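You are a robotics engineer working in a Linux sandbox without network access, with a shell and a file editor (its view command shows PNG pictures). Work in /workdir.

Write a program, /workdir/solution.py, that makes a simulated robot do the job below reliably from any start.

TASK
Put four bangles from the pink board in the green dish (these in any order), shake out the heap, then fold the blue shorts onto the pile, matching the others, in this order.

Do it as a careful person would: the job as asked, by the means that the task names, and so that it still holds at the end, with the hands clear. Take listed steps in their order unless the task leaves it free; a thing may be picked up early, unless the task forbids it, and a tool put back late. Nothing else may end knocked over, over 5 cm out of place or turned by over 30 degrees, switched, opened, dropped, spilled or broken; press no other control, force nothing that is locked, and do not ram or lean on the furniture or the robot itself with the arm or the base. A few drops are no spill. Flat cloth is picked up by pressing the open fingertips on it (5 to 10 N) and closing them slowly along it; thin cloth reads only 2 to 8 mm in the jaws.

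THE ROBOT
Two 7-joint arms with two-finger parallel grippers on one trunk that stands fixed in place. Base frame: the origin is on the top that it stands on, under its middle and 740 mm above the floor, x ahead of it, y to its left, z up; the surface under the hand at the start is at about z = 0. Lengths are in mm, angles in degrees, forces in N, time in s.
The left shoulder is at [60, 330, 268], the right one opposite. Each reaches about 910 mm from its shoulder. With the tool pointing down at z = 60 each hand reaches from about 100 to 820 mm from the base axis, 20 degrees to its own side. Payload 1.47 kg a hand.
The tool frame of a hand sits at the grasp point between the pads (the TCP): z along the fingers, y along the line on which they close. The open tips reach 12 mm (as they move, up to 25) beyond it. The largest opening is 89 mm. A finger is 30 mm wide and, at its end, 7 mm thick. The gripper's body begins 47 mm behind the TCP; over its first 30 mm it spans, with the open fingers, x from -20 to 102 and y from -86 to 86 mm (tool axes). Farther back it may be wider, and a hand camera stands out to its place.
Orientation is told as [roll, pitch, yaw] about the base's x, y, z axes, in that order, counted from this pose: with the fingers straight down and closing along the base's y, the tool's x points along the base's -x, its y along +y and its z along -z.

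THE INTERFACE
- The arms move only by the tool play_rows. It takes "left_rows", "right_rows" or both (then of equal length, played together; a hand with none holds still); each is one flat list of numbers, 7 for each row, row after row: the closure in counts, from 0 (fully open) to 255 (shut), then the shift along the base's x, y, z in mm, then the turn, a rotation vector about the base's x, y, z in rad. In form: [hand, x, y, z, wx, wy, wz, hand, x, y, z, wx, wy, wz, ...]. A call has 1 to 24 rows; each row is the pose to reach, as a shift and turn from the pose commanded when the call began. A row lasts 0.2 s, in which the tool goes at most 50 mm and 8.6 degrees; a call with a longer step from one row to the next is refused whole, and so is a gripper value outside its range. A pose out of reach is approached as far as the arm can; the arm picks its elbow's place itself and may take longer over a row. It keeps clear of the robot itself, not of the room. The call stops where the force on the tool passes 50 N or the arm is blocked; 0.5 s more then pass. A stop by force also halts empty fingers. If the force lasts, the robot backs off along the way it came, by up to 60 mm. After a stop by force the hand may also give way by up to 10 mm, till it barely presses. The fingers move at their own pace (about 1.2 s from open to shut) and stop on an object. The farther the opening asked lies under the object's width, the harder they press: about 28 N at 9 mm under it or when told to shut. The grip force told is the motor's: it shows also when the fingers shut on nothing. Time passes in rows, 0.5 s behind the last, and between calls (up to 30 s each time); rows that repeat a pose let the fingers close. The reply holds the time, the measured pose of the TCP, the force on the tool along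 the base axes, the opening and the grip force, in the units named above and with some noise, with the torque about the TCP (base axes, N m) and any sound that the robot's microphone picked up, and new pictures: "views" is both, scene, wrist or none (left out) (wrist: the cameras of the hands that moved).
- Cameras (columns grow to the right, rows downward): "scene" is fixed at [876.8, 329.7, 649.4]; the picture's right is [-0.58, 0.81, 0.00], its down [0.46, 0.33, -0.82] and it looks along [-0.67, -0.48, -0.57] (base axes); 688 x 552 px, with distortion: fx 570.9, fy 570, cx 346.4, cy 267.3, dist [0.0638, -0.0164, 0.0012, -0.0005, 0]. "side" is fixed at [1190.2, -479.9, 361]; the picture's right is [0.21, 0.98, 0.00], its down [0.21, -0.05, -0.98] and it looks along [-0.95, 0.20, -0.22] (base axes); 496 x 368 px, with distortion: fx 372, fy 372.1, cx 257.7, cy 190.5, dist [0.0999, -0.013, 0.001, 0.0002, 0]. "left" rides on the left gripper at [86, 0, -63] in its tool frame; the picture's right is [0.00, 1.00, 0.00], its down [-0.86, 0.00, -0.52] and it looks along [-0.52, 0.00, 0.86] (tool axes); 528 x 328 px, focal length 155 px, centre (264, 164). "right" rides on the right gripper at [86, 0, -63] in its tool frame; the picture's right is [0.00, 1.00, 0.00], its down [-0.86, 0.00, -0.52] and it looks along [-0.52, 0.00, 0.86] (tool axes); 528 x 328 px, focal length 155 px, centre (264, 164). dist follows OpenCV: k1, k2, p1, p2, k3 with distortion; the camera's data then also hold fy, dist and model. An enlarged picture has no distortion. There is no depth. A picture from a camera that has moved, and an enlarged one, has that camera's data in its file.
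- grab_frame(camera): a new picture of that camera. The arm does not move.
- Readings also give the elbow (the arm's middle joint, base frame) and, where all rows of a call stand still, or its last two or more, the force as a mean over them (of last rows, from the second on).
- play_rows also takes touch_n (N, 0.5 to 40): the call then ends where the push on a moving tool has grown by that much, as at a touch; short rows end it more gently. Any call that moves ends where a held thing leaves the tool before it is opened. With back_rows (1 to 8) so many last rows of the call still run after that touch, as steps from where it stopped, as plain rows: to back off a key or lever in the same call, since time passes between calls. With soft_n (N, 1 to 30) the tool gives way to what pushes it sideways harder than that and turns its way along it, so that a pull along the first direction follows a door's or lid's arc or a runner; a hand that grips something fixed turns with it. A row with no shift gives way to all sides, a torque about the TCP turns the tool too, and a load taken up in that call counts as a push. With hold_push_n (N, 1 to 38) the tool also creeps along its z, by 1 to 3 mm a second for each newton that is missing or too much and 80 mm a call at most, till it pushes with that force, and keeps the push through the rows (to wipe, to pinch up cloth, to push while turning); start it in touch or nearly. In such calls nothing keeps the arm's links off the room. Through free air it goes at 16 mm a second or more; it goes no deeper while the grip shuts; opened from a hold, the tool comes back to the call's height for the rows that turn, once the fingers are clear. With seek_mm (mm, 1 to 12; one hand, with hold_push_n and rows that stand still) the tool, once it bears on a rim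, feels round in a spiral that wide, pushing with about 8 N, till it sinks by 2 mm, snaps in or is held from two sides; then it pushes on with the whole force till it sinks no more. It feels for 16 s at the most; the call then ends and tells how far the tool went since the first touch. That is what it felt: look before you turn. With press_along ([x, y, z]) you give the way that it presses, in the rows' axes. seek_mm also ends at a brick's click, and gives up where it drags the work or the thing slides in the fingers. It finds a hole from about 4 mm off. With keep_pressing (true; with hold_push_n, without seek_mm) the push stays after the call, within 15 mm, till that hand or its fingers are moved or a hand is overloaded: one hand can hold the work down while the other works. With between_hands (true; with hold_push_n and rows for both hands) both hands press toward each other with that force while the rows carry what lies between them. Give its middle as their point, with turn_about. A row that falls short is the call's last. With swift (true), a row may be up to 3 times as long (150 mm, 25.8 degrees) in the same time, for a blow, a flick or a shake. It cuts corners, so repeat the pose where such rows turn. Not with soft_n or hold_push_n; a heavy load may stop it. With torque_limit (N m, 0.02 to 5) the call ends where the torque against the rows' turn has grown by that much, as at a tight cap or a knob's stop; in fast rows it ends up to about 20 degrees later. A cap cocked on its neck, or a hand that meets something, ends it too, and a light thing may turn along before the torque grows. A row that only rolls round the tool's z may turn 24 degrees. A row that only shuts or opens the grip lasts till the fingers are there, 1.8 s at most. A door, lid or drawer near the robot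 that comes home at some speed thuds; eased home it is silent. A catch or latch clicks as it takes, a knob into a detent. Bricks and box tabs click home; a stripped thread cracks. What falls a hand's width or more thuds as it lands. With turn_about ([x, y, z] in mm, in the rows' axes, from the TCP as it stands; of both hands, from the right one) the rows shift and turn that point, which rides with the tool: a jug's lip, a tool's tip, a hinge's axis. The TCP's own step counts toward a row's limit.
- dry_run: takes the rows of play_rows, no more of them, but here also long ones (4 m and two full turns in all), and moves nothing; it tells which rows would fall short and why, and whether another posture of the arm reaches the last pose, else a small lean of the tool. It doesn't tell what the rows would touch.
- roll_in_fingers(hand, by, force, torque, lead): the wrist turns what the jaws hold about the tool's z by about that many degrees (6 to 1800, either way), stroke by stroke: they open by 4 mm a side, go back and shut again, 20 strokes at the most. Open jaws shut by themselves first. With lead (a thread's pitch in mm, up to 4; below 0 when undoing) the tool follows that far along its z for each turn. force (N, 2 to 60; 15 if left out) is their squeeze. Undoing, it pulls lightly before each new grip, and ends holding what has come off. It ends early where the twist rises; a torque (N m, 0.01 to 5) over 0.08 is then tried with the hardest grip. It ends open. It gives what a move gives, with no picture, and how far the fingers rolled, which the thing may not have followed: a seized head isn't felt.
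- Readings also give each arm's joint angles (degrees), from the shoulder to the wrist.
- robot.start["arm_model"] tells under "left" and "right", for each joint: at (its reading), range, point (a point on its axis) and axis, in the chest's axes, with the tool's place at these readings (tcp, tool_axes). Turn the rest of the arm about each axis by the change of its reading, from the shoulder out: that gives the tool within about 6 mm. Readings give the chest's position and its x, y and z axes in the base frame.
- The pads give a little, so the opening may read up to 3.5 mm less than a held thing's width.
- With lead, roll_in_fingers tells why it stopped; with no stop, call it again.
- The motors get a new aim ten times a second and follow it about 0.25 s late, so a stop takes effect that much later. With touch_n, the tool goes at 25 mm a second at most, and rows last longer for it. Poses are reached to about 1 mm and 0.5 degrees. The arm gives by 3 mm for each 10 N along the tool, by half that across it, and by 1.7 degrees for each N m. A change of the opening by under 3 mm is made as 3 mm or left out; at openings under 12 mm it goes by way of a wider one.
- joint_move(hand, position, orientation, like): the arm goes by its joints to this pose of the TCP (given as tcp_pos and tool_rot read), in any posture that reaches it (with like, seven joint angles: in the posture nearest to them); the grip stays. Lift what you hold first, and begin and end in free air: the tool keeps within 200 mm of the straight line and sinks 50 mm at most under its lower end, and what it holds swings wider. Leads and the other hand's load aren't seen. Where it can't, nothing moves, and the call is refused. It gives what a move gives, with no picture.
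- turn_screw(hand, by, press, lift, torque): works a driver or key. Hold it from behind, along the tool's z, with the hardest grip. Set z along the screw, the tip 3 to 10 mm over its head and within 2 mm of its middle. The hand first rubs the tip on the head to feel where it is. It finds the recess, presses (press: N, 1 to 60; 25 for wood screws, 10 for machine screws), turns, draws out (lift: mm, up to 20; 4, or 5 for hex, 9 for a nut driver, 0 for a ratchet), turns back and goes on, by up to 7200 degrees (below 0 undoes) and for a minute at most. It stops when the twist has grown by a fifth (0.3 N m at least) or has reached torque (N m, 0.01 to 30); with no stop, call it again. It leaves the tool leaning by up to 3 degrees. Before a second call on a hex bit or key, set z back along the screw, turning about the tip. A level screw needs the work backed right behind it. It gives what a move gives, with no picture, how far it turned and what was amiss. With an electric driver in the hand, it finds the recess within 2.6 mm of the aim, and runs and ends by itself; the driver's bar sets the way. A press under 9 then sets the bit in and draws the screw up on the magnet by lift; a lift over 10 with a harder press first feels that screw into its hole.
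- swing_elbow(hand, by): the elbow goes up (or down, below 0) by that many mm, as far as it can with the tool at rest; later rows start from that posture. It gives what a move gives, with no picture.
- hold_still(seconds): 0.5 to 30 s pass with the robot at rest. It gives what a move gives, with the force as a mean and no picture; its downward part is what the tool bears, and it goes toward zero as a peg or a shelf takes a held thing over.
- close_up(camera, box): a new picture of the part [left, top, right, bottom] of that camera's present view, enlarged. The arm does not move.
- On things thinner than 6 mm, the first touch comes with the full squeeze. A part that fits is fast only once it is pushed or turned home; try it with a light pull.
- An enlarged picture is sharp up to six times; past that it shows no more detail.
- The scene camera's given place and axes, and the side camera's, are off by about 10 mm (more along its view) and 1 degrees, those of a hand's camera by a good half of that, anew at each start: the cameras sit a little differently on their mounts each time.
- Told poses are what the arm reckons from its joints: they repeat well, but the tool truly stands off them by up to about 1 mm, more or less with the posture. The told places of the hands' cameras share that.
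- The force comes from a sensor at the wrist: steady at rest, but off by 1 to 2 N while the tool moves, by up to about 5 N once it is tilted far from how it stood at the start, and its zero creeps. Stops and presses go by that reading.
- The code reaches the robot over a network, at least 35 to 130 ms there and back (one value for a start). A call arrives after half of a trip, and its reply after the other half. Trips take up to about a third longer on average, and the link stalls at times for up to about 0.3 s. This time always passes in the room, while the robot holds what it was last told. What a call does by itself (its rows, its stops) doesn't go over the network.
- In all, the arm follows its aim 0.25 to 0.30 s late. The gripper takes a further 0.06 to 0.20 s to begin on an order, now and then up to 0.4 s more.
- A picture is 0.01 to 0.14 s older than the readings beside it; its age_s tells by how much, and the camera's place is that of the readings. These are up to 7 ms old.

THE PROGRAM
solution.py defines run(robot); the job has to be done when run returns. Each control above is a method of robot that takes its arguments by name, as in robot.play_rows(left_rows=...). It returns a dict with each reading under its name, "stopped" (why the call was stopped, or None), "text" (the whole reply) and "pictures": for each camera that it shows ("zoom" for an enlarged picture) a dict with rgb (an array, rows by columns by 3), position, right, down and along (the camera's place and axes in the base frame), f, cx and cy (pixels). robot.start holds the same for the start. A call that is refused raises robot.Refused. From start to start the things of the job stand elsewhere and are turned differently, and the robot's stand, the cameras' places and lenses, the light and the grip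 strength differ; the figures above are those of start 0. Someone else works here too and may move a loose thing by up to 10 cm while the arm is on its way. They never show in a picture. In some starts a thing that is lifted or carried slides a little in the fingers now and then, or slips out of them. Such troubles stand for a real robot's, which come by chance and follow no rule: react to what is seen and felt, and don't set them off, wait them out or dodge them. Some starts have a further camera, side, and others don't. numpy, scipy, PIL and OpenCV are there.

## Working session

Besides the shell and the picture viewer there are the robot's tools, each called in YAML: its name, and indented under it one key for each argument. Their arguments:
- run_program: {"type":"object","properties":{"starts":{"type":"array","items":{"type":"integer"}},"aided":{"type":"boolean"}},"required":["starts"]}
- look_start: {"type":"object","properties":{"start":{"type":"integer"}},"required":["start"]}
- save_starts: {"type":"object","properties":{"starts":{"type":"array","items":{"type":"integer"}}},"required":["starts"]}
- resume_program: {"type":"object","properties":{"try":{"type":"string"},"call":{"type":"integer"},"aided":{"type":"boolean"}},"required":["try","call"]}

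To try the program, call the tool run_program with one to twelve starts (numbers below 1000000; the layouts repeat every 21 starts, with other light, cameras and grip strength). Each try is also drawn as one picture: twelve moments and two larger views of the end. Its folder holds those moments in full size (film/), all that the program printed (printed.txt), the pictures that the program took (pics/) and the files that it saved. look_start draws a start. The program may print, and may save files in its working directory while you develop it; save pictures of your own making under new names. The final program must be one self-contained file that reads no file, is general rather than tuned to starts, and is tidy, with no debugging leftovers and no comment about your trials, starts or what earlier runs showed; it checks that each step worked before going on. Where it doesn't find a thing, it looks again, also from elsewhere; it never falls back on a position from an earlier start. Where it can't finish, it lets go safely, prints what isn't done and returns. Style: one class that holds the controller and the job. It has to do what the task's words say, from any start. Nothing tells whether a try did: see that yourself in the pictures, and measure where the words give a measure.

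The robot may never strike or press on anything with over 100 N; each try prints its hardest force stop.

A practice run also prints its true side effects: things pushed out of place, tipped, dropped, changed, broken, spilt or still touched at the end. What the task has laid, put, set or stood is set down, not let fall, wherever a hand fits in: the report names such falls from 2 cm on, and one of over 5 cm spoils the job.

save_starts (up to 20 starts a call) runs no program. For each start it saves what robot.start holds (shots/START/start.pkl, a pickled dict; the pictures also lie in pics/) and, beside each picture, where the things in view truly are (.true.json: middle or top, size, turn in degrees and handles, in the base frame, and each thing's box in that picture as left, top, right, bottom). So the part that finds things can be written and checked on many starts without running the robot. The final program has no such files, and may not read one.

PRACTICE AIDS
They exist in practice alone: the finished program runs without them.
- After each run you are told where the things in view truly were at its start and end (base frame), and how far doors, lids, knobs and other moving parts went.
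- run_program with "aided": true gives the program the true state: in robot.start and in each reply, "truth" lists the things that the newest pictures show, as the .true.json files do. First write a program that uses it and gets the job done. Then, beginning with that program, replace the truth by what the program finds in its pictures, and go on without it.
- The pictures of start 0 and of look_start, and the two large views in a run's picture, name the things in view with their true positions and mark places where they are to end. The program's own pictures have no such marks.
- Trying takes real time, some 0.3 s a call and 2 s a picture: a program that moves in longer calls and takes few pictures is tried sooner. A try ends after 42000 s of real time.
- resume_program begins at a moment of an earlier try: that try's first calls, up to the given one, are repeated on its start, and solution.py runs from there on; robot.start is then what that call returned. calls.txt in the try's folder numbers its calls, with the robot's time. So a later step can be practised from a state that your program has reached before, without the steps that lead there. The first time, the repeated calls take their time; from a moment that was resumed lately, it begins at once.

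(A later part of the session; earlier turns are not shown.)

```bash
cd /workdir; sed -n 420,790p src/job.py
```

```text
        """Fit the right camera's mount so that several views agree on the things of the board."""
        marks, sightings = [], []
        for view in views:
            things = self.find_dish(view, (450, -80), 400), self.find_pile(view, (260, 0), 340)
            for point in self.find_rings(view, (450, -120), 340) + [t[0] for t in things if t]:
                known = [k for k, mark in enumerate(marks) if np.linalg.norm(mark - point) < 30]
                if not known:
                    marks.append(point)
                sightings.append((view, known[0] if known else len(marks) - 1, self.pixels(view, point)))
        if not sightings:
            return
        marks = np.array(marks)

        def misfit(x):
            self.mount["right"], places = x[:6], x[6:].reshape(-1, 3)
            errors = [(self.pixels(view, places[k]) - pixel) / view["focal"] * 300
                      for view, k, pixel in sightings]
            return np.concatenate([*errors, x[:6] / [5, 5, 10, 0.7, 0.7, 0.7], (places - marks)[:, 2] / 3])

        start = np.concatenate([self.mount["right"], marks.ravel()])
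        self.mount["right"] = least_squares(misfit, start, loss="soft_l1", f_scale=1.5, max_nfev=15).x[:6]

    # The shorts in the pictures

    def cloth_outline(self, view, middle, reach, z=8.0):
        """The outline of the shorts, which lie z above the table or the pile."""
        image, first = self.plan(view, middle, reach, z)
        outline = self.border(self.denim(image), 4000)
        if outline is None:
            return None
        outline = np.column_stack([outline + first, np.zeros(len(outline))])
        origin = self.camera(view)[0]
        raised = outline + (at(origin, 0) - outline) * PILE_TOP / (origin[2] - z)
        return np.where(self.ground(raised)[:, None] > 0, raised, outline)

    def ground(self, points):
        """The height of the pile's top where points lie over it, and 0 elsewhere."""
        if self.pile is None:
            return np.zeros(np.shape(points)[:-1])
        corner, angle = self.pile
        along, across = ((np.asarray(points) - corner) @ unit(angle + a) for a in (180, 90))
        return PILE_TOP * ((along > -10) & (along < PILE_LENGTH + 10) & (across > -10) & (across < PILE_WIDTH))

    def band_likeness(self, view, tip, along, inward):
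        """How much the cloth beside an edge looks like the waistband: stitched, and smooth else."""
        s, t = np.meshgrid(np.arange(12.0, 62.0), np.arange(5.0, WAISTBAND + 15))
        strip = self.sample(view, at(tip, 8) + s[..., None] * along + t[..., None] * inward)
        if self.denim(strip).mean() < 0.9:
            return -2.0
        light = np.log(strip.sum(axis=2) + 0.05)
        above, line, below = light[20:-8], light[24:-4], light[28:]
        stitching = np.minimum(np.clip(above - line, -0.1, 0.1).mean(axis=1),
                               np.clip(below - line, -0.1, 0.1).mean(axis=1)).max()
        shading = np.ptp(np.percentile(cv2.medianBlur(light[:36], 5), [4, 96]))
        return min(stitching / 0.02, 1.5) - max(shading - 0.15, 0) / 0.15

    def waist_corners(self, view, outline):
        """Corners as (likeness to the waist's, tip, way of the waist, way of the side), best first."""
        found = []
        for index, angle in zip(*self.corners(outline, 18, 130)):
            for sign in (1, -1):
                around = np.roll(outline, -index, axis=0)
                waist, side = around[sign * np.arange(8, 66)], around[-sign * np.arange(8, 30)]
                along = unit(heading(waist[-15:].mean(axis=0) - waist[:15].mean(axis=0)))
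                inward = np.cross(UP, along)
                inward *= np.sign((side[-1] - around[0]) @ inward)
                tip = np.median(waist @ inward) * inward + np.median(side @ along) * along
                beside = np.array([[tip - 14 * along + 20 * inward, tip + 20 * along - 14 * inward]])
                if self.sample(view, beside).mean(axis=2).min() > 0.4:
                    likeness = (self.band_likeness(view, tip, along, inward)
                                + np.exp(-np.ptp(waist @ inward) / 5) - abs(angle - 95) / 40)
                    found.append((likeness, tip, along, inward))
        return sorted(found, key=lambda corner: -corner[0])

    def hanging(self, view):
        """Where a picture shows the hanging shorts, lit or in shade, and not the pale sky behind them."""
        light, over_blue, over_red = self.colours(view["rgb"])
        blue = (light > 0.1) & (over_red - over_blue > np.interp(light, (0.9, 1.3), (0.06, 0.08)))
        return cv2.morphologyEx((blue & (over_blue < -0.015)).astype(np.uint8), cv2.MORPH_CLOSE, np.ones((5, 5)))

    def find_free_corner(self, views):
        """The waist's other corner, where the silhouettes of the hanging shorts agree on a tip."""
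        top = self.position("right")
        sights = []
        for view in views:
            outline = self.border(self.hanging(view), 1500)
            if outline is None:
                continue
            distance = np.linalg.norm(view["origin"] - top + WAIST * UP)
            indices, angles = self.corners(outline, max(5, int(18 * view["focal"] / distance)), 145)
            tips = outline[indices]
            inside = np.all((tips > 4) & (tips < np.array(view["rgb"].shape[1::-1]) - 5), axis=1)
            if inside.any():
                sights.append((*self.rays(view, tips[inside]), np.minimum((160 - angles[inside]) / 60, 1)))
        best, corner = 0.85, None
        for (a, first, _), (b, second, _) in combinations(sights, 2):
            for ray in first:
                for other in second:
                    s, t = np.linalg.lstsq(np.stack([ray, -other], axis=1), b - a, rcond=None)[0]
                    point = (a + s * ray + b + t * other) / 2
                    if not (WAIST - 85 < top[2] - point[2] < WAIST + 5 and 40 < apart(point, top) < 160
                            and ray @ other < 0.96):
                        continue
                    support = sum(
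                        np.max(weights * np.exp(-np.sum(np.cross(rays, point - origin) ** 2, axis=1) / 250))
                        for origin, rays, weights in sights)
                    if support > best:
                        best, corner = support, point
        return corner

    @staticmethod
    def in_seam_terms(outline, waist, angle):
        """An outline in two columns: down the middle seam from the waist, and to the seam's left."""
        return (outline - waist) @ np.array([unit(angle), unit(angle + 90)]).T

    def find_seam(self, view, waist):
        """A point and the heading of the stitched line that runs forward from about the waist's middle."""
        levels, offsets = np.arange(50.0, 250.0, 2), np.arange(-64.0, 64.0)
        best = (0.0, None, None)
        for angle in range(-22, 23):
            points = at(waist, 4) + levels[:, None, None] * unit(angle) + offsets[:, None] * unit(angle + 90)
            light = np.log(cv2.blur(self.sample(view, points).sum(axis=2), (1, 5)) + 0.05)
            darkness = np.minimum(light[:, :-8], light[:, 8:]) - light[:, 4:-4]
            score = np.clip(darkness, -0.02, 0.03).mean(axis=0)
            if score.max() > best[0]:
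                best = score.max(), waist + offsets[4 + score.argmax()] * unit(angle + 90), angle
        return best[1:] if best[0] > 0.008 else None

    def measure_open(self, view):
        """The waist's middle, the seam's heading and the outline in their terms, or None."""
        outline = self.cloth_outline(view, (380, -380), 450)
        if outline is None:
            return None
        rear = np.percentile(outline[:, 0], 8)
        right, left = self.sides(outline, rear + 70)
        seam = self.find_seam(view, np.array([rear, (left - right) / 2, 0]))
        if seam is None:
            return None
        waist, angle = seam
        along, across = self.in_seam_terms(outline, waist, angle).T
        on_waist = (np.abs(across) < 50) & (along < 100)
        if on_waist.sum() < 50:
            return None
        waist = waist + np.median(along[on_waist]) * unit(angle)
        shape = self.in_seam_terms(outline, waist, angle)
        if min(self.sides(shape, 40)) < 135 or min(self.sides(shape, RISE + 50)) < 180:
            return None
        return waist, angle, shape

    @staticmethod
    def sides(shape, level):
        """How far an outline in the seam's terms reaches to the right and to the left at a level."""
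        beyond = shape[:, 0] > level
        cut = shape[beyond != np.roll(beyond, 1), 1]
        return (-cut.min(), cut.max()) if len(cut) else (0.0, 0.0)

    @staticmethod
    def between_legs(shape, lowest):
        """The lowest level at which the fingers span the gap between the legs; its middle and width."""
        contour = shape.astype(np.float32)
        for level in np.arange(lowest, RISE, -10):
            bare = [across for across in range(-70, 71)
                    if cv2.pointPolygonTest(contour, (float(level), across), False) < 0]
            if len(bare) < 68:
                return level, np.mean(bare or [0]), len(bare)
        raise RuntimeError("the legs lie too far apart")

    def measure_halved(self, view):
        """Where the two folds are to meet, the middle fold's heading, the width there and at most."""
        outline = self.cloth_outline(view, (380, -330), 400, z=15.0)
        if outline is None:
            return None
        rear = np.percentile(outline[:, 0], 3)
        cuts = [outline[np.abs(outline[:, 0] - rear - s) < 3] for s in range(40, 290, 20)]
        if min(len(cut) for cut in cuts) < 2:
            return None
        edge = np.array([cut[cut[:, 1].argmin()] for cut in cuts])
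        angle = np.degrees(np.arctan(np.polyfit(edge[:, 0], edge[:, 1], 1)[0]))
        relative = outline - edge.mean(axis=0)
        along, across = relative @ unit(angle), relative @ unit(angle + 90)
        on_waist = (along < -60) & (across > 25) & (across < WAIST / 2 - 35)
        if on_waist.sum() < 50:
            return None
        fold = np.median(along[on_waist]) + PILE_LENGTH
        cut, band = (across[np.abs(along - s) < 8] for s in (fold, fold - PILE_LENGTH + 30))
        if min(len(cut), len(band)) < 2 or not (220 < np.ptp(cut) < 320 and 120 < np.ptp(band) < 235):
            return None
        corner = edge.mean(axis=0) + fold * unit(angle) + cut.min() * unit(angle + 90)
        return corner, angle, np.ptp(cut), across.max() - cut.min()

    def measure_folded(self, view):
        """How far the shorts reach beyond the pile's front, rear, right and left edges, or None."""
        corner, angle = self.pile
        image, first = self.plan(view, corner, 450, PILE_TOP + 10)
        outline = self.border(self.denim(image), 4000)
        if outline is None:
            return None
        along, across = self.in_seam_terms(np.insert(outline + first, 2, 0, axis=1), corner, angle).T
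        return np.array([along.max(), -PILE_LENGTH - along.min(), -across.min(), across.max() - PILE_WIDTH])

    # The bangles

    def survey(self, first):
        """Look over the board from several places; give the bangles that lie outside the dish."""
        places = [((420, -270), 300, 150), ((370, 30), 380, 190), ((480, -50), 220, 260)]
        views = [self.overlook(*place) for place in places]
        if first:
            self.calibrate(views)
        self.locate_pile(views)
        sighted = [dish for dish in (self.find_dish(view, (450, -80), 400) for view in views) if dish]
        if not sighted:
            raise RuntimeError("the dish is not in sight")
        self.dish = sighted[0]
        self.inspect_dish()
        loose = []
        for view in views:
            for ring in self.find_rings(view, (380, -200), 450):
                if not self.in_dish(ring) and all(apart(ring, other) > 35 for other in loose):
                    loose.append(ring)
        return loose

    def locate_pile(self, views):
        """Note where the pile lies, if that is not known yet or it has been moved."""
        sighted = [pile for pile in (self.find_pile(view, (260, 0), 340) for view in views) if pile]
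        if sighted:
            pile = tuple(np.median(part, axis=0) for part in zip(*sighted))
            if self.pile is None or apart(pile[0], self.pile[0]) > 10 or abs(pile[1] - self.pile[1]) > 3:
                self.pile = pile

    def in_dish(self, point, margin=0.0):
        middle, angle = self.dish
        return max(abs((point - middle) @ unit(angle + a)) for a in (0, 90)) < DISH_SIDE / 2 - margin

    def seated(self, ring):
        """Whether a bangle lies flat in the dish and leaves room there for the others."""
        return self.in_dish(ring, RING_RADIUS + 2) and apart(ring, self.dish[0]) > 25

    def inspect_dish(self):
        """Look at the dish from right above it, and note where bangles lie in it."""
        for height in (170, 300):
            spin = wrap(heading(self.dish[0][:2] - SHOULDER["right"]) + 180, 180)
            view = self.overlook(self.dish[0], height, spin, size=1.8 * height)
            dish = self.find_dish(view, self.dish[0], 220)
            if dish:
                self.dish = dish
                self.stored = [ring - dish[0] for ring in self.find_rings(view, dish[0], 120)
                               if self.in_dish(ring)]
                return
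        raise RuntimeError("the dish is not where it was")

    def clearance(self, point, rings):
        """The distance from a point to the nearest thing on the board."""
        boxes = [(*self.dish, [DISH_SIDE / 2, DISH_SIDE / 2])]
        if self.pile:
            corner, angle = self.pile
            middle = corner - PILE_LENGTH / 2 * unit(angle) + PILE_WIDTH / 2 * unit(angle + 90)
            boxes.append((middle, angle, [PILE_LENGTH / 2 + 12, PILE_WIDTH / 2 + 12]))
        gaps = [apart(point, ring) - RING_RADIUS - 3 for ring in rings]
        for middle, angle, half in boxes:
            local = np.abs([(point - middle) @ unit(angle + a) for a in (0, 90)])
            gaps.append(np.linalg.norm(np.maximum(local - half, 0)))
        return min(gaps)

    def take_bangle(self, ring, rings, side, spin):
        """Pinch a bangle's wall; side is where the hand is to be of it once it is turned to spin."""
        for _ in range(3):
            others = [other for other in rings if apart(other, ring) > 35]
            bearing = heading(ring[:2] - SHOULDER["right"])
            turn = max((t for t in range(-180, 180, 15) if 25 < spin + t - bearing < 335),
                       key=lambda t: min(self.clearance(ring + 50 * unit(side + t), others), 34) - abs(t) / 40)
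            self.opening["right"] = 30.0
            self.travel("right", at(ring + RING_RADIUS * unit(side + turn), 105), spin + turn)
            rings = [seen for seen in self.find_rings(self.view("right"), ring, 170) if not self.seated(seen)]
            expected, ring = ring, min(rings, key=lambda seen: apart(seen, ring), default=None)
            if ring is None:
                return False
            if apart(ring, expected) < 12:
                break
        else:
            return False
        wall = ring + RING_RADIUS * unit(side + turn)
        self.move("right", at(wall, 56), step=30)
        self.move("right", at(wall, 16), step=10, touch_n=3)
        if self.position("right")[2] < 38:
            self.shift("right", 7 * UP)
            self.jaws(["right"], 0.0)
        self.move("right", at(wall, 80), step=30)
        return self.holds("right")

    def set_bangle(self, cell, spin):
        """Set the held bangle down in the corner of the dish that lies at heading cell."""
        for _ in range(3):
            middle, angle = self.dish
            turn = wrap(angle + 45 - cell, 0, 90)
            place = middle + (46 - RING_RADIUS) * unit(cell + turn)
            self.follow(self.turning_way("right", at(place, 80), spin + turn), rest=1)
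            self.require_hold("right")
            dish = self.find_dish(self.view("right"), middle, 220)
            if not dish or apart(dish[0], middle) > 16:
                self.shift("right", 130 * UP, rest=1)
                dish = self.find_dish(self.view("right"), middle, 260)
                self.shift("right", -130 * UP)
            if not dish or apart(dish[0], middle) < 16:
                break
            self.dish = dish
        for nudge in (0, -5, 5, 0):
            spot = place + nudge * unit(cell + turn)
            self.move("right", at(spot, 70))
            self.move("right", at(spot, 24), step=7, touch_n=3)
            if self.position("right")[2] < 48:
                break
        self.jaws(["right"], 20.0)
        self.move("right", at(spot, 100), step=40)

    def store_bangles(self):
        loose = self.survey(first=True)
        for count in range(5 * BANGLES):
            middle, angle = self.dish
            stored = [middle + offset for offset in self.stored]
            astray = [ring for ring in stored if not self.seated(ring) and count < 3 * BANGLES]
            if len(stored) >= BANGLES and not astray:
                return
            if not astray and not loose:
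                loose = self.survey(first=False)
                continue
            ring = astray[0] if astray else loose.pop(int(np.argmin([apart(ring, middle) for ring in loose])))
            cell = max((angle + a for a in (45, 135, -45, -135)), key=lambda a: min(
                [apart(middle + 46 * unit(a), other) for other in stored if other is not ring] + [55]))
            spin = wrap(cell - 90, 215, 180)
            try:
                if self.take_bangle(ring, loose, cell + 180, spin):
                    self.set_bangle(cell, spin)
            except self.troubles as trouble:
                print("with a bangle:", trouble)
                self.release("right")
            self.inspect_dish()
        raise RuntimeError(f"only {len(self.stored)} bangles are in the dish")

    # The shorts

    def find_shorts(self):
        """A view of the shorts from right above them, and their outline in it."""
        for middle in ((230, -640), (400, -400), (350, -50)):
            outline = self.cloth_outline(self.overlook(middle, 420), middle, 450)
            if outline is not None:
                middle = (outline.min(axis=0) + outline.max(axis=0)) / 2
                size = np.ptp(outline, axis=0).max() + 120
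                view = self.overlook(middle, np.clip(size - 80, 260, 440), size=size)
                outline = self.cloth_outline(view, middle, 420)
            if outline is not None:
                return view, outline
        raise RuntimeError("the shorts are not in sight")

    def within_reach(self, point):
        """Whether the right hand can pinch at a point without meeting anything else."""
        return (205 < apart(point, SHOULDER["right"]) < 700 and -100 < point[0] < TABLE_FRONT - 25
                and self.clearance(point, []) > 25)

    def corner_grips(self, view, outline, least):
        """Place, spin and handedness for pinching what may be an end of the waistband, best first."""
        grips = []
        for likeness, tip, along, down in self.waist_corners(view, outline):
            spot = tip + (1 + BITE / 2) * along + 22 * down
            bearing = heading(spot[:2] - SHOULDER["right"])
            spin = np.clip(wrap(heading(-down), bearing + 180), bearing + 10, bearing + 350)
            if likeness > least and self.within_reach(spot):
                grips.append((spot, spin, np.sign(np.cross(down, along)[2])))
        return grips

    def pick_corner(self, view, outline):
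        """Pinch an end of the waistband with the right hand; give its handedness, or 0 if none shows."""
```

```bash
cd /workdir; sed -n 790,1160p src/job.py
```

```text
        """Pinch an end of the waistband with the right hand; give its handedness, or 0 if none shows."""
        for spot, spin, _ in self.corner_grips(view, outline, least=0.8)[:3]:
            for _ in range(3):
                self.travel("right", at(spot, 150), spin)
                view = self.view("right", at(spot, 0), 300)
                outline = self.cloth_outline(view, spot, 200)
                grips = [] if outline is None else self.corner_grips(view, outline, least=1.15)
                if not grips:
                    break
                expected, (spot, spin, handed) = spot, grips[0]
                if apart(spot, expected) < 15:
                    self.pinch({"right": (spot, tool(spin))}, BITE, 20, inward=6 * handed * unit(spin - 90))
                    return handed
        return 0

    def draw_out(self, view, outline):
        """Slide the shorts outward if an end of the waistband lies too near the right arm's foot."""
        foot = at(SHOULDER["right"], 0)
        for likeness, tip, _, _ in self.waist_corners(view, outline):
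            spots = self.inner_spots(outline)
            if likeness > 0.8 and apart(tip, foot) < 225 and tip[1] < foot[1] - 80 and spots:
                spot = min(spots, key=lambda spot: apart(spot, tip))
                return self.slide(spot, heading(spot - foot) + 150, spot + (0, -90, 0))

    def inner_spots(self, outline):
        """Places a little inside the outline of the shorts which the right hand can reach."""
        middle = outline.mean(axis=0)
        contour = outline[:, :2].astype(np.float32)
        spots = [point + inset * unit(heading(middle - point)) for point in outline[::10] for inset in (32, 70)]
        return [spot for spot in spots if self.within_reach(spot)
                and cv2.pointPolygonTest(contour, spot[:2].tolist(), True) > 20]

    def pick_anywhere(self, outline):
        """Pinch the shorts with the right hand, as far as may be from where it last let go of them."""
        middle = outline.mean(axis=0)
        away = middle if self.let_go is None else self.let_go
        spot = max(self.inner_spots(outline), key=lambda spot: apart(spot, away), default=middle)
        spin = heading(spot[:2] - SHOULDER["right"]) + 150
        self.travel("right", at(spot, 220), spin)
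        self.pinch({"right": (spot, tool(spin))}, 50.0, 40)

    def lift(self, middle):
        """Draw the shorts straight up from where they lie, so that they come to hang uncurled."""
        bearing = heading(middle[:2] - SHOULDER["right"])
        above = at(SHOULDER["right"], 620 + self.ground(middle))
        above += np.clip(apart(middle, above), 350, 430) * unit(bearing)
        self.shift("right", 125 * UP + 30 * unit(heading(middle - self.position("right"))))
        spin = np.clip(self.spin("right"), bearing + 10, bearing + 350)
        self.move("right", above, tool(spin, 25, bearing), step=40, rest=3)
        self.require_hold("right")

    def hang(self, spin):
        """Bring the hanging shorts in front of the left hand, and turn them to spin."""
        self.follow(self.turning_way("right", HANGER, spin, 25, 0), step=40)
        self.now = self.robot.hold_still(seconds=2.5)
        self.require_hold("right")

    def look_for_free_corner(self):
        self.opening["left"] = OPEN
        views = []
        for place, lean, toward in (((560, -245, 220), 100, -100), ((480, -180, 220), 100, -100),
                                    ((380, -170, 220), 100, -90)):
            self.move("left", place, tool(toward + 180, lean, toward), rest=1)
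            views.append(self.view("left"))
        return self.find_free_corner(views)

    def take_free_corner(self, handed):
        """Sight the waistband's other end from the side, turn it toward the left hand and take it."""
        untried = [150 + handed * turn for turn in (-45, 10, 65, -100)]
        spin = untried.pop(0)
        for _ in range(8):
            self.hang(spin)
            corner = self.look_for_free_corner()
            if corner is None:
                if not untried:
                    break
                spin = untried.pop(0)
                continue
            top = self.position("right")
            outward = wrap(heading(corner - top), 158)
            if abs(outward - 158) > 26:
                spin = np.clip(wrap(spin + 158 - outward, 180), 40, 325)
                continue
            self.hang(max(spin + 110 - outward, 0))
            corner = at(top + apart(corner, top) * unit(110), corner[2])
            ahead = unit(-78)
            self.follow([{"left": (corner + s * ahead + z * UP, tool(102, 108, -78))}
                         for s, z in ((-75, -30), (10, -30), (10, 15))], step=30, rest=1)
            self.shut(["left"])
            if self.holds("left"):
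                return
            self.jaws(["left"], OPEN)
            self.shift("left", -120 * ahead)
        raise RuntimeError("the waistband's other end was not caught")

    def stretch_and_shake(self):
        """Draw the waistband taut between the hands and shake the shorts out."""
        self.follow([{"left": ((420, -280, 530), tool(90, 50, -90)),
                      "right": ((420, -566, 530), tool(180, 30, -30))}], step=40)
        while self.force("right")[1] - self.force("left")[1] < 5:
            self.require_hold(*HANDS)
            if self.span() > WAIST + 30:
                raise RuntimeError("the hands do not hold the waistband's ends")
            self.shift("right", np.array([0, -12, 0]))
        if self.span() < WAIST - 88:
            raise RuntimeError("the hands do not hold the waistband's ends")
        poses = self.poses(HANDS)
        self.play([{hand: (p + [x, 0, z], r) for hand, (p, r) in poses.items()}
                   for x, z in ((35, 0), (-35, -35)) * 3 + ((0, 0), (0, 0))], swift=True)
        self.require_hold(*HANDS)

    def span(self):
        return float(np.linalg.norm(self.position("left") - self.position("right")))

    def lay_open(self):
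        """Hang the shorts beyond the table's edge and draw them over it, waist first, past the dish."""
        angle = np.clip((self.dish[0][1] - 50) / 7, -7, -2)
        span = self.span() - 4
        end = np.array([188.0, -488.0, 0.0])

        def line(ahead, z, turned, left, right):
            middle = at(end + ahead * unit(angle) + span / 2 * unit(angle + 90), z)
            across = span / 2 * unit(turned + 90)
            return {"left": (middle + across, tool(*left)), "right": (middle - across, tool(*right))}

        out = (110, 65, -50), (180, 35, -20)
        self.follow([line(462, 500, 0, *out)], step=40, rest=2)
        self.require_hold(*HANDS)
        last = line(0, 42, angle, (90, 18, -70), (180 + angle, 15, 165))
        if self.clearance(last["left"][0], []) < 45:
            last["left"][0][2] += PILE_TOP
        self.follow([line(482, 200, 0, *out), line(255, 130, angle, (100, 38, -65), (185, 10, 0)), last],
                    step=40)
        self.require_hold(*HANDS)
        self.jaws(HANDS, 50.0)
        self.follow([{"left": (self.position("left") + [10, 45, 130], None),
                      "right": (self.position("right") + [50, -20, 150], None)}])
        self.stand_by()

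    def stand_by(self):
        self.opening["left"] = OPEN
        self.travel("left", (350, 130, 280), 150, rest=0)

    def park(self):
        self.opening["left"] = OPEN
        if apart(self.position("left"), (330, 330)) > 20:
            self.travel("left", (330, 330, 380), 60, rest=0)

    def halve(self, waist, angle, shape):
        """Lift the shorts by the waistband's middle and both legs' inner seams, and lay them halved."""
        level, middle, gap = self.between_legs(shape, min(RISE + 115, TABLE_FRONT - 24 - waist[0]))
        legs = waist + level * unit(angle) + middle * unit(angle + 90)
        right, left = self.sides(shape, 40)
        band = (waist + max(30, 228 - waist[0]) * unit(angle)
                + np.clip((left - right) / 2 + 5, 0, 25) * unit(angle + 90))
        rotation = tool(180 + angle)
        self.opening.update(left=70.0, right=88.0)
        self.travel("right", at(legs, 130), 180 + angle, rest=0)
        self.close_gap(legs, rotation, gap)
        self.shift("right", 80 * UP)
        self.by_joints("right", (330, -660, 250), 180, rotation)
        self.move("left", at(band + [30, 120, 0], 130), rotation)
        self.pinch({"left": (band, rotation)}, 70.0)
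        self.move("left", at(band, 40), tool(180 + angle, 24, angle - 90), step=20)
        self.move("right", at(legs, 130))
        self.pinch({"right": (legs, rotation)}, 88.0)
        length = apart(band, legs)

        def ridge(y, z, turned, left, right):
            point = np.array([232.0, y, z])
            return {"left": (point, tool(180 + turned, left, turned - 90)),
                    "right": (point + length * unit(turned), tool(180 + turned, right, turned + 90))}

        self.follow([ridge(band[1] + 30, 180, angle, 25, 0), ridge(-170, 370, 0, 20, 0)], step=30, rest=2)
        self.require_hold(*HANDS)
        self.follow([ridge(-90, 310, 0, 15, 0), ridge(-215, 165, -3, 20, 15), ridge(-355, 62, -6, 30, 40)], step=25)
        self.require_hold(*HANDS)
        self.jaws(HANDS, 30.0)
        self.follow([{"left": (self.position("left") + [0, 35, 45], None),
                      "right": (self.position("right") + [0, -50, 40], None)},
                     {"left": (self.position("left") + [30, 200, 120], None),
                      "right": (self.position("right") + [0, -60, 200], None)}], step=30)
        self.stand_by()

    def close_gap(self, point, rotation, gap):
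        """Draw the two legs together with a stroke of the right hand's fingers."""
        self.touch("right", point, rotation)
        self.jaws(["right"], max(80 - gap, 16), hold_push_n=6, press_along=[0, 0, -1])
        self.jaws(["right"], self.opening["right"] + 4)
        self.move("right", at(point, 70))
        self.opening["right"] = 88.0

    def slide_aside(self):
        """Slide the halved shorts off the board, on which a pinch misses layers; measure them there."""
        goal = np.array([440.0, -528.0, 0.0])
        for _ in range(3):
            fold, angle, *widths = self.look_halved()
            if apart(fold, goal) < 35:
                return fold, angle, *widths
            self.slide(fold - 25 * unit(angle) + 28 * unit(angle + 90), 90 + angle, goal + [-25, 28, 0], -angle)
        raise RuntimeError("the halved shorts do not slide")

    def fold_onto_pile(self, fold, angle, width, widest):
        """Lift the halved shorts by the line of the cross fold and lay them on the pile.

        The line is skewed a little, so that the legs fan out to the pile's width. The waistband
        comes down behind the pile and is drawn onto it, which smooths its corners.
        """
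        inset, skew = 25.0, -np.clip((309 - widest) / 6.5, 1.5, 5)
        short = 23 - 4.5 * skew
        start = fold - short * unit(angle) + inset * unit(angle + 90)
        angle += skew
        spots = {"left": start + (width - inset - 48) * unit(angle + 90), "right": start}
        turns = {"left": tool(90 + angle, 22, angle - 90), "right": tool(90 + angle)}
        self.opening.update(left=85.0, right=85.0)
        self.travel("right", at(start, 160), 90 + angle, rest=0)
        self.move("left", at(spots["left"], 130), turns["left"])
        self.pinch({hand: (spot, turns[hand]) for hand, spot in spots.items()}, 85.0,
                   least=7.0, inward=9 * unit(angle - 90))
        span = self.span() - 3

        def line(point, z, turned, lean):
            leant = tool(90 + turned, lean, 180 + turned)
            return {"left": (at(point + span * unit(turned + 90), z), leant), "right": (at(point, z), leant)}

        self.follow([line(start + [-30, 60, 0], 130, angle, 0), line((350, -300, 0), 355, angle, 0)], step=35)
        self.require_hold(*HANDS)
        corner, angle = self.pile
        ahead, turned = unit(angle), angle + skew
        front = corner + (inset + 12 + max(276 - widest, 0) / 2) * unit(angle + 90) - (short - 10) * ahead
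        rear = front - min(PILE_LENGTH - 10 - short, front[0] - 100) * ahead
        room = next(s for s in range(0, 200, 5) if apart(rear + s * ahead, SHOULDER["right"]) > 152)
        rear, askew = rear + room * ahead, turned + np.degrees(room / span)
        self.follow([line(rear + 110 * ahead, 360, turned, 25)], step=35)
        self.follow([line(rear, 340, askew, 50)], step=20, rest=5)
        self.require_hold(*HANDS)
        self.follow([line(rear, 278, askew, 50), line(front - 68 * ahead, 105, turned, 55),
                     line(front, 70, turned, 55)], step=25, rest=1)
        self.jaws(HANDS, 36.0)
        self.follow([{hand: (self.position(hand) + s * ahead + z * UP, None) for hand in HANDS}
                     for s, z in ((55, 25), (60, 140))], step=20)
        self.park()

    def look_at_pile(self):
        corner, angle = self.pile or (np.array([380.0, -130.0, 0.0]), 0.0)
        return self.overlook(corner - 120 * unit(angle) + 140 * unit(angle + 90), 380, size=620)

    def put_down(self):
        """Lay out on the table what a hand still holds up of the shorts, and let go."""
        raised = [hand for hand in HANDS if self.holds(hand) and self.position(hand)[2] > 110]
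        for hand in HANDS:
            if hand not in raised[-1:]:
                self.jaws([hand], 50.0)
                self.move(hand, at(self.position(hand), max(self.position(hand)[2], 200)))
        if raised == ["left"]:
            self.travel("right", (380, -720, 300), 150)
            self.follow([{"left": (place, tool(90, lean, -90))} for place, lean in
                         (((480, -300, 560), 60), ((540, -400, 420), 55), ((300, -330, 90), 35))], step=40)
        else:
            self.park()
        if "right" in raised:
            self.move("right", at(self.position("right"), max(self.position("right")[2], 450)), step=40)
            self.follow(self.turning_way("right", (435, -400, 680), 140, 35, 0), step=40, rest=5)
            self.move("right", (-10, -680, 50), tool(100), step=40)
        for hand in raised[-1:]:
            self.let_go = self.position(hand)
            self.jaws([hand], 50.0)
            self.shift(hand, 150 * UP)
        self.park()

    def shake_out(self):
        """Find an end of the waistband, laying the shorts out anew till one shows, and shake them."""
        while self.now["time"] < PATIENCE:
            for look in range(2):
                view, outline = self.find_shorts()
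                middle = (outline.min(axis=0) + outline.max(axis=0)) / 2
                handed = self.pick_corner(view, outline) if self.misses < 3 else 0
                if handed:
                    self.let_go, self.misses = None, self.misses + 1
                    self.lift(middle)
                    self.take_free_corner(handed)
                    return self.stretch_and_shake()
                if look == 0:
                    self.draw_out(view, outline)
            self.misses = 0
            self.pick_anywhere(outline)
            self.lift(middle)
            self.put_down()
        raise RuntimeError("no end of the waistband shows")

    def look_open(self):
        lying = self.measure_open(self.overlook((390, -340), 420, size=800))
        if lying is None:
            raise RuntimeError("the shorts do not lie open")
        return lying

    def look_halved(self):
        halved = self.measure_halved(self.overlook((390, -370), 380, size=640))
        if halved is None:
            raise RuntimeError("the halves do not lie together")
        return halved

    def fold_once(self):
        self.shake_out()
        self.lay_open()
        lying = self.look_open()
        self.misses = 0
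        self.halve(*lying)
        halved = self.slide_aside()
        self.locate_pile([self.look_at_pile()])
        self.fold_onto_pile(*halved)
        edges = self.measure_folded(self.look_at_pile())
        if edges is None or edges.max() > 22 or np.abs([*edges, edges[:2].sum(), edges[2:].sum()]).max() > 28:
            raise RuntimeError("the fold does not match the pile")

    def fold_shorts(self):
        if self.pile is None:
            self.locate_pile([self.look_at_pile()])
        if self.pile is None:
            raise RuntimeError("the pile is not in sight")
        for attempt in range(ATTEMPTS):
            try:
                if attempt:
                    self.put_down()
                return self.fold_once()
            except self.troubles as trouble:
                print("with the shorts:", trouble)
        raise RuntimeError("no attempt at the shorts came out right")

    # The whole job

    def release(self, hand):
        """Lower what a hand holds until it rests, let go and rise."""
        if self.holds(hand):
            self.move(hand, at(self.position(hand), 30), step=10, touch_n=3)
        self.jaws([hand], 30.0)
        self.move(hand, at(self.position(hand), max(self.position(hand)[2], 140)))

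    def give_up(self):
        """Lay down whatever is held and leave both hands open and clear."""
        laying = [self.put_down] if len(self.stored) >= BANGLES else []
        for step in laying + [partial(self.release, hand) for hand in HANDS]:
            try:
                step()
            except self.troubles as trouble:
                print("while letting go:", trouble)

    def run(self):
        undone = ["putting the bangles in the dish", "folding the shorts onto the pile"]
        try:
            self.view("left")
            self.park()
            for step in (self.store_bangles, self.fold_shorts):
                step()
                undone.pop(0)
        except self.troubles as trouble:
            self.give_up()
            print(f"Not done: {' and '.join(undone)} ({trouble}).")
        else:
            print("The bangles are in the dish and the shorts lie folded on the pile.")


def run(robot):
    Job(robot).run()
```

```bash
cd /workdir; cat src/dev.py; echo ------; cat src/x0.py; echo -----; cat tools/mk.sh tools/ed.py tools/jb.py; cat tmp/f10.py
```

```text
# ---- development shim ----
import builtins, pickle, time, traceback
def I(a): return np.round(np.array(a, float)).astype(int).tolist()
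def print(*a):
    with open("log.txt", "a") as f: builtins.print(*a, file=f)
def which(robot):
    if "scene" not in (robot.start.get("pictures") or {}): return -1
    key = robot.start["pictures"]["scene"]["position"]
    T = {0:(876,329),1:(1043,-297),2:(858,-542),3:(752,-605),4:(780,-446),5:(755,334),6:(687,-925),7:(804,-461),8:(1015,-163),9:(879,-343),10:(1001,-700),11:(1215,164),12:(847,240),13:(881,134),14:(1028,-487),15:(1040,-2),16:(857,87),17:(858,238),18:(1154,-987),19:(846,264)}
    return min(T, key=lambda k: abs(T[k][0] - key[0]) + abs(T[k][1] - key[1]))

class Spy:
    def __init__(s, robot): s.r = robot; s.start = robot.start; s.Refused = robot.Refused; s.truth = {}; s.n = 0; s.tag = ""; s.calls = 0; s.job = None; s.learn(robot.start)
    def learn(s, r):
        T = r.get("truth") or []
        for name in {t["name"] for t in T}: s.truth[name] = [t for t in T if t["name"] == name]
    def __getattr__(s, name):
        def call(**kw):
            r = getattr(s.r, name)(**kw); s.calls += 1
            if name in ("grab_frame", "close_up"):
                s.learn(r); s.n += 1
                pic = next(iter(r["pictures"].values()))
                pickle.dump({"pic": pic, "truth": r.get("truth"), "cam": kw["camera"], "mount": s.job.mount, "white": s.job.white, "now": {k: v for k, v in s.job.now.items() if k not in ("pictures", "truth")}, "pile": s.job.pile}, open("%02d_%s.pkl" % (s.n, s.tag), "wb"))
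            elif name == "joint_move": print("  joint_move", kw["hand"], I(s.job.now[kw["hand"] + "_joint angles"]), "->", I(r[kw["hand"] + "_joint angles"]), r["stopped"])
            elif r.get("stopped") and "changed by" not in r["stopped"]: print("  STOP", r["stopped"][:120])
            return r
        return call

class Dev(Job):
    def __init__(s, robot):
        super().__init__(Spy(robot)); s.robot.job = s; s.v = which(robot)
    def T(s, name):
        for k, v in s.robot.truth.items():
            if k.startswith(name): return v
    def say(s, tag, hands=HANDS):
        L = s.now
        print(tag, "#%d t=%.0f" % (s.robot.calls, L["time"]), *["| %s p%s f%s g%.1f/%.0f q%s" % (h[0], I(L[h + "_tcp_pos"]), I(L[h + "_force"]), L[h + "_finger_gap"], L[h + "_grasp_force"], I(L[h + "_joint angles"])) for h in hands])
    def show(s, tag, snap=None):
        if snap: s.robot.grab_frame(camera=snap)
        t = s.T("blue")
        if t: t = t[0]; print("  ", tag, "own", I(t["own_corners"]), "neck", I(t["neck"]), "open", t["lies_open"], "top", t["top_z"], "box", I(t["corners"]))
    def jaws(s, hands, *o, **k):
        if s.robot.tag in ("take_bangle", "set_bangle"): print("   jaws", o, "at", I(s.position("right")), s.gap("right"))
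        elif o[-1] > 8: s.say("  opening", hands)
        super().jaws(hands, *o, **k)
        if o[-1] == 0 and s.robot.tag != "take_bangle": s.say("  shut", hands)
    def calibrate(s, views):
        t = time.process_time(); super().calibrate(views); print("  mount", s.mount["right"].round(1), "cpu %.1f" % (time.process_time() - t))
    def survey(s, first):
        r = super().survey(first)
        if s.T("bangle"):
            B = [np.array(t["centre"]) for t in s.robot.start["truth"] if t["name"] == "bangle"]
            P = s.T("folded cream")[0]; pc = np.array(P["centre"]) + 140 * unit(P["yaw"] - 90) - 159.5 * unit(P["yaw"])
            print("  rings err", [I(min((x - b for b in B), key=np.linalg.norm)[:2]) for x in r], "pile err", s.pile and (I((s.pile[0] - pc)[:2]), round(s.pile[1] - P["yaw"] + 90, 1)))
        else: print("  rings", I(r), "pile", s.pile)
        return r
    def inspect_dish(s):
        super().inspect_dish()
        print("  dish", I(s.dish[0][:2] - (s.T("green")[0]["centre"][:2] if s.T("green") else 0)), "stored", [I(r[:2]) for r in s.stored])
    def waist_corners(s, view, outline):
        r = super().waist_corners(view, outline); W = np.array(s.T("blue")[0]["own_corners"][3]) if s.T("blue") else 0
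        print("  corners", [(round(float(c[0]), 2), I((c[1] - W)[:2]), round(heading(c[3]))) for c in r[:2]]); return r
    def find_free_corner(s, views):
        r = super().find_free_corner(views)
        print("  W2", r is not None and I(r), "true", s.T("blue") and s.T("blue")[0]["own_corners"][2]); return r
    def measure_open(s, view):
        r = super().measure_open(view); print("  open", r and (I(r[0]), round(r[1], 1), [I(s.sides(r[2], l)) for l in (40, 335)])); s.show("flat"); return r
    def measure_halved(s, view):
        r = super().measure_halved(view); print("  halved", r and (I(r[0]), I(r[1:]))); s.show("halved"); return r
    def measure_folded(s, view):
        r = super().measure_folded(view); print("  folded", r is not None and I(r), "pile", I(s.pile[0]), round(s.pile[1], 1)); s.show("end", "scene"); return r

def traced(name):
    inner = getattr(Dev, name)
    def f(s, *a, **k):
        old, s.robot.tag = s.robot.tag, name
        try: return inner(s, *a, **k)
        finally:
            if name not in ("take_bangle", "set_bangle", "survey"): s.say(name)
            s.robot.tag = old
    setattr(Dev, name, f)
for name in "survey take_bangle set_bangle store_bangles pick_corner lift pick_anywhere put_down fold_once take_free_corner stretch_and_shake lay_open close_gap halve slide slide_aside fold_onto_pile fold_shorts".split(): traced(name)

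def run(robot):
    job = Exp(robot)
    try: job.run()
    except Exception: print("END", traceback.format_exc()[-600:] if "RuntimeError" not in traceback.format_exc() else traceback.format_exc().splitlines()[-1])
------

import os, glob, json
class Exp(Dev):
    pass
    def recall(s, run):
        """State of an earlier try from its last picture; variant from the queue."""
        fs = sorted(glob.glob("/workdir/runs/%s/*.pkl" % run), key=os.path.getmtime)
        D = pickle.load(open(fs[-1], "rb")); s.mount = D["mount"]; s.white = D["white"]; s.pile = D["pile"]
        t = [t for t in json.load(open(glob.glob("/workdir/shots/%d/pics/*scene*.true.json" % (s.start % 21))[0]))["things"] if t["name"].startswith("green")][0]
        s.dish = (at(t["centre"], 30), wrap(t["yaw"], 0, 90))
        for h in HANDS: s.opening[h] = 0.0 if s.now[h + "_grasp_force"] > 2 else s.gap(h)
    def snap(s, *cams):
        for c in cams: s.robot.grab_frame(camera=c)
    def zoom(s, p, size=260, cam="scene"):
        if not hasattr(s, "fixed"): s.fixed = {}
        c = s.fixed.get(cam) or s.fixed.setdefault(cam, s.robot.grab_frame(camera=cam)["pictures"][cam])
        q = np.array([c[k] for k in ("right", "down", "along")]) @ (np.array(p, float) - c["position"]); m = q[:2] / q[2] * c["f"] + [c["cx"], c["cy"]]; h = c["f"] * size / 2 / q[2]
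        H, W = c["rgb"].shape[:2]; m = np.clip(m, 20, [W - 20, H - 20])
        old, s.robot.tag = s.robot.tag, "zoom"; s.robot.close_up(camera=cam, box=I([*np.maximum(m - h, 0), *np.minimum(m + h, [W, H])])); s.robot.tag = old
    def close_gap(s, p, r, gap):
        print("  gap", gap, I(p)); super().close_gap(p, r, gap)
    def run(s):
        here = os.getcwd().split("/")[-1]; s.n = int(here[:3]); s.start = int(here.split("start")[1])
-----
#!/bin/sh
cd /workdir; cat src/job.py src/dev.py src/x.py > solution.py; python3 -c "import solution"
import re
s=open('/workdir/src/job.py').read()
def sub(a,b):
    global s
    assert s.count(a)==1,(s.count(a),a); s=s.replace(a,b)
def method(name,new):
    global s
    m=re.search(r'    def '+name+r'\(.*?(?=\n    def |\n    @|\n    # |\n\ndef run)',s,re.S); assert m,name
    s=s[:m.start()]+(new.strip('\n')+'\n' if new else '')+s[m.end()+(0 if new else 1):]
def save(): open('/workdir/src/job.py','w').write(s)
import sys,glob,pickle,cv2,numpy as np
sys.path[:0]=['/workdir/tools','/workdir/src']
from mont import mont
import job as J
from job import *
class R: start={}; Refused=KeyError
def files(run,tag): return sorted(glob.glob(f'/workdir/runs/{run}/*_{tag}.pkl'),key=lambda f:int(f.split('/')[-1].split('_')[0]))
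def load(f):
    D=pickle.load(open(f,'rb'));j=Job(R);j.mount=D['mount'];j.white=D['white'];j.now=D['now'];j.pile=D.get('pile')
    v=j.balanced(D['pic'],D['cam']);t=[t for t in D['truth'] or [] if t['name'].startswith('blue')]
    return j,v,(t[0] if t else None),D
def show(im,txt='',gain=None):
    im=im[...,::-1];im=np.clip(im*(gain or 230/np.percentile(im,99)),0,255).astype('u1').copy();cv2.putText(im,txt,(3,12),0,.4,(0,255,255));return im
def I(a): return np.round(np.array(a,float)).astype(int).tolist()
import sys;sys.path[:0]=['/workdir/tools']
from jb import *
R=sys.argv[1];out=[]
fs=sorted(glob.glob(f'runs/{R}/*.pkl'),key=lambda f:int(f.split('/')[-1].split('_')[0]))
for f in fs:
    n=f.split('/')[-1][:-4]
    if n.split('_')[0] not in sys.argv[2:]: continue
    j,v,t,D=load(f);o=j.cloth_outline(v,(300,-350),560);m=(o.min(0)+o.max(0))/2
    im,first=j.plan(v,m,270,12);im=show(im[50:-50],n[:3]);first=first+[0,50]
    for s,tip,al,dn in j.waist_corners(v,o)[:3]:
        cv2.line(im,I(tip[:2]-first),I((tip+25*al)[:2]-first),(0,255,255),1);cv2.putText(im,'%.1f'%s,I((tip+25*al-14*dn)[:2]-first),0,.45,(0,0,255))
    out.append(cv2.resize(im,None,fx=.76,fy=.76,interpolation=cv2.INTER_AREA))
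mont(out,'tmp/a.png',4)
```

```bash
cd /workdir; for d in runs/052_* runs/062_*; do echo "$d t=$(grep -o 't=[0-9]*' $d/log.txt | tail -1) tosses=$(grep -c '^pick_anywhere' $d/log.txt) :: $(grep '^with' $d/log.txt | cut -c1-70 | tr '\n' ';')"; done; cat tmp/f8.py; cat tools/lg.py; nproc; free -g | head -2
```

```text
runs/052_start21 t=t=385 tosses=0 :: 
runs/052_start22 t=t=326 tosses=0 :: 
runs/052_start25 t=t=328 tosses=0 :: 
runs/052_start27 t=t=357 tosses=0 :: 
runs/052_start31 t=t=307 tosses=0 :: 
runs/052_start32 t=t=298 tosses=0 :: 
runs/052_start33 t=t=362 tosses=0 :: 
runs/052_start34 t=t=340 tosses=0 :: 
runs/052_start35 t=t=447 tosses=0 :: with the shorts: the waistband's other end was not caught;with the shorts: the waistband's other end was not caught;with the shorts: the waistband's other end was not caught;with the shorts: the waistband's other end was not caught;
runs/052_start36 t=t=336 tosses=0 :: 
runs/052_start37 t=t=308 tosses=0 :: 
runs/052_start38 t=t=305 tosses=0 :: 
runs/062_start39 t=t=298 tosses=0 :: 
runs/062_start40 t=t=311 tosses=0 :: 
runs/062_start44 t=t=310 tosses=0 :: 
runs/062_start45 t=t=387 tosses=0 :: 
runs/062_start47 t=t=1795 tosses=20 :: with the shorts: the fold does not match the pile;with the shorts: stopped in row 20 (right hand): the arm was blocked; ;with the shorts: stopped in row 21 (right hand): the arm was blocked (;
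runs/062_start48 t=t=358 tosses=0 :: 
runs/062_start49 t=t=386 tosses=0 :: 
runs/062_start50 t=t=389 tosses=0 :: 
runs/062_start51 t=t=347 tosses=0 :: 
runs/062_start53 t=t=421 tosses=0 :: 
runs/062_start55 t=t=324 tosses=0 :: 
runs/062_start56 t=t=371 tosses=0 :: 
import sys;sys.path[:0]=['/workdir/tools']
from jb import *
# all enlarged views of the right camera after the bangles
R=sys.argv[1];out=[]
fs=sorted(glob.glob(f'runs/{R}/*.pkl'),key=lambda f:int(f.split('/')[-1].split('_')[0]))
k=min(i for i,f in enumerate(fs) if f.endswith('take_free_corner.pkl'));last=-99
for f in fs[k+1:]:
    n=f.split('/')[-1][:-4]
    j,v,t,D=load(f)
    if D['cam']=='right' and v['focal']>170 and 'pick_corner' not in n:
        o=j.cloth_outline(v,(300,-350),560)
        if o is None: continue
        m=(o.min(0)+o.max(0))/2
        if np.abs(np.r_[m[:2],np.ptp(o,axis=0)[:2]]-last).max()<6: continue
        last=np.r_[m[:2],np.ptp(o,axis=0)[:2]]
        im,first=j.plan(v,m,320,12);im=show(im)
        im=cv2.resize(im,(230,230),interpolation=cv2.INTER_AREA);cv2.putText(im,'%s t%d %s'%(n[:3],D['now']['time'],I(m[:2])),(3,12),0,.4,(0,0,255));out.append(im)
mont(out[:42],'tmp/a.png',7)
import sys,re
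# usage: lg.py run pattern start...
run,pat=sys.argv[1:3]
import glob
starts=sys.argv[3:] or sorted((d.split('start')[1] for d in glob.glob(f'/workdir/runs/{run}_start*')),key=int)
for s in starts:
    print('==',s)
    for l in open(f'/workdir/runs/{run}_start{s}/log.txt'):
        if re.search(pat,l): print(re.sub(r'np\.float64|\.0\b','',l.rstrip()).replace(', ',',')[:200])
2
               total        used        free      shared  buff/cache   available
Mem:               3           0           3           0           0           3
```

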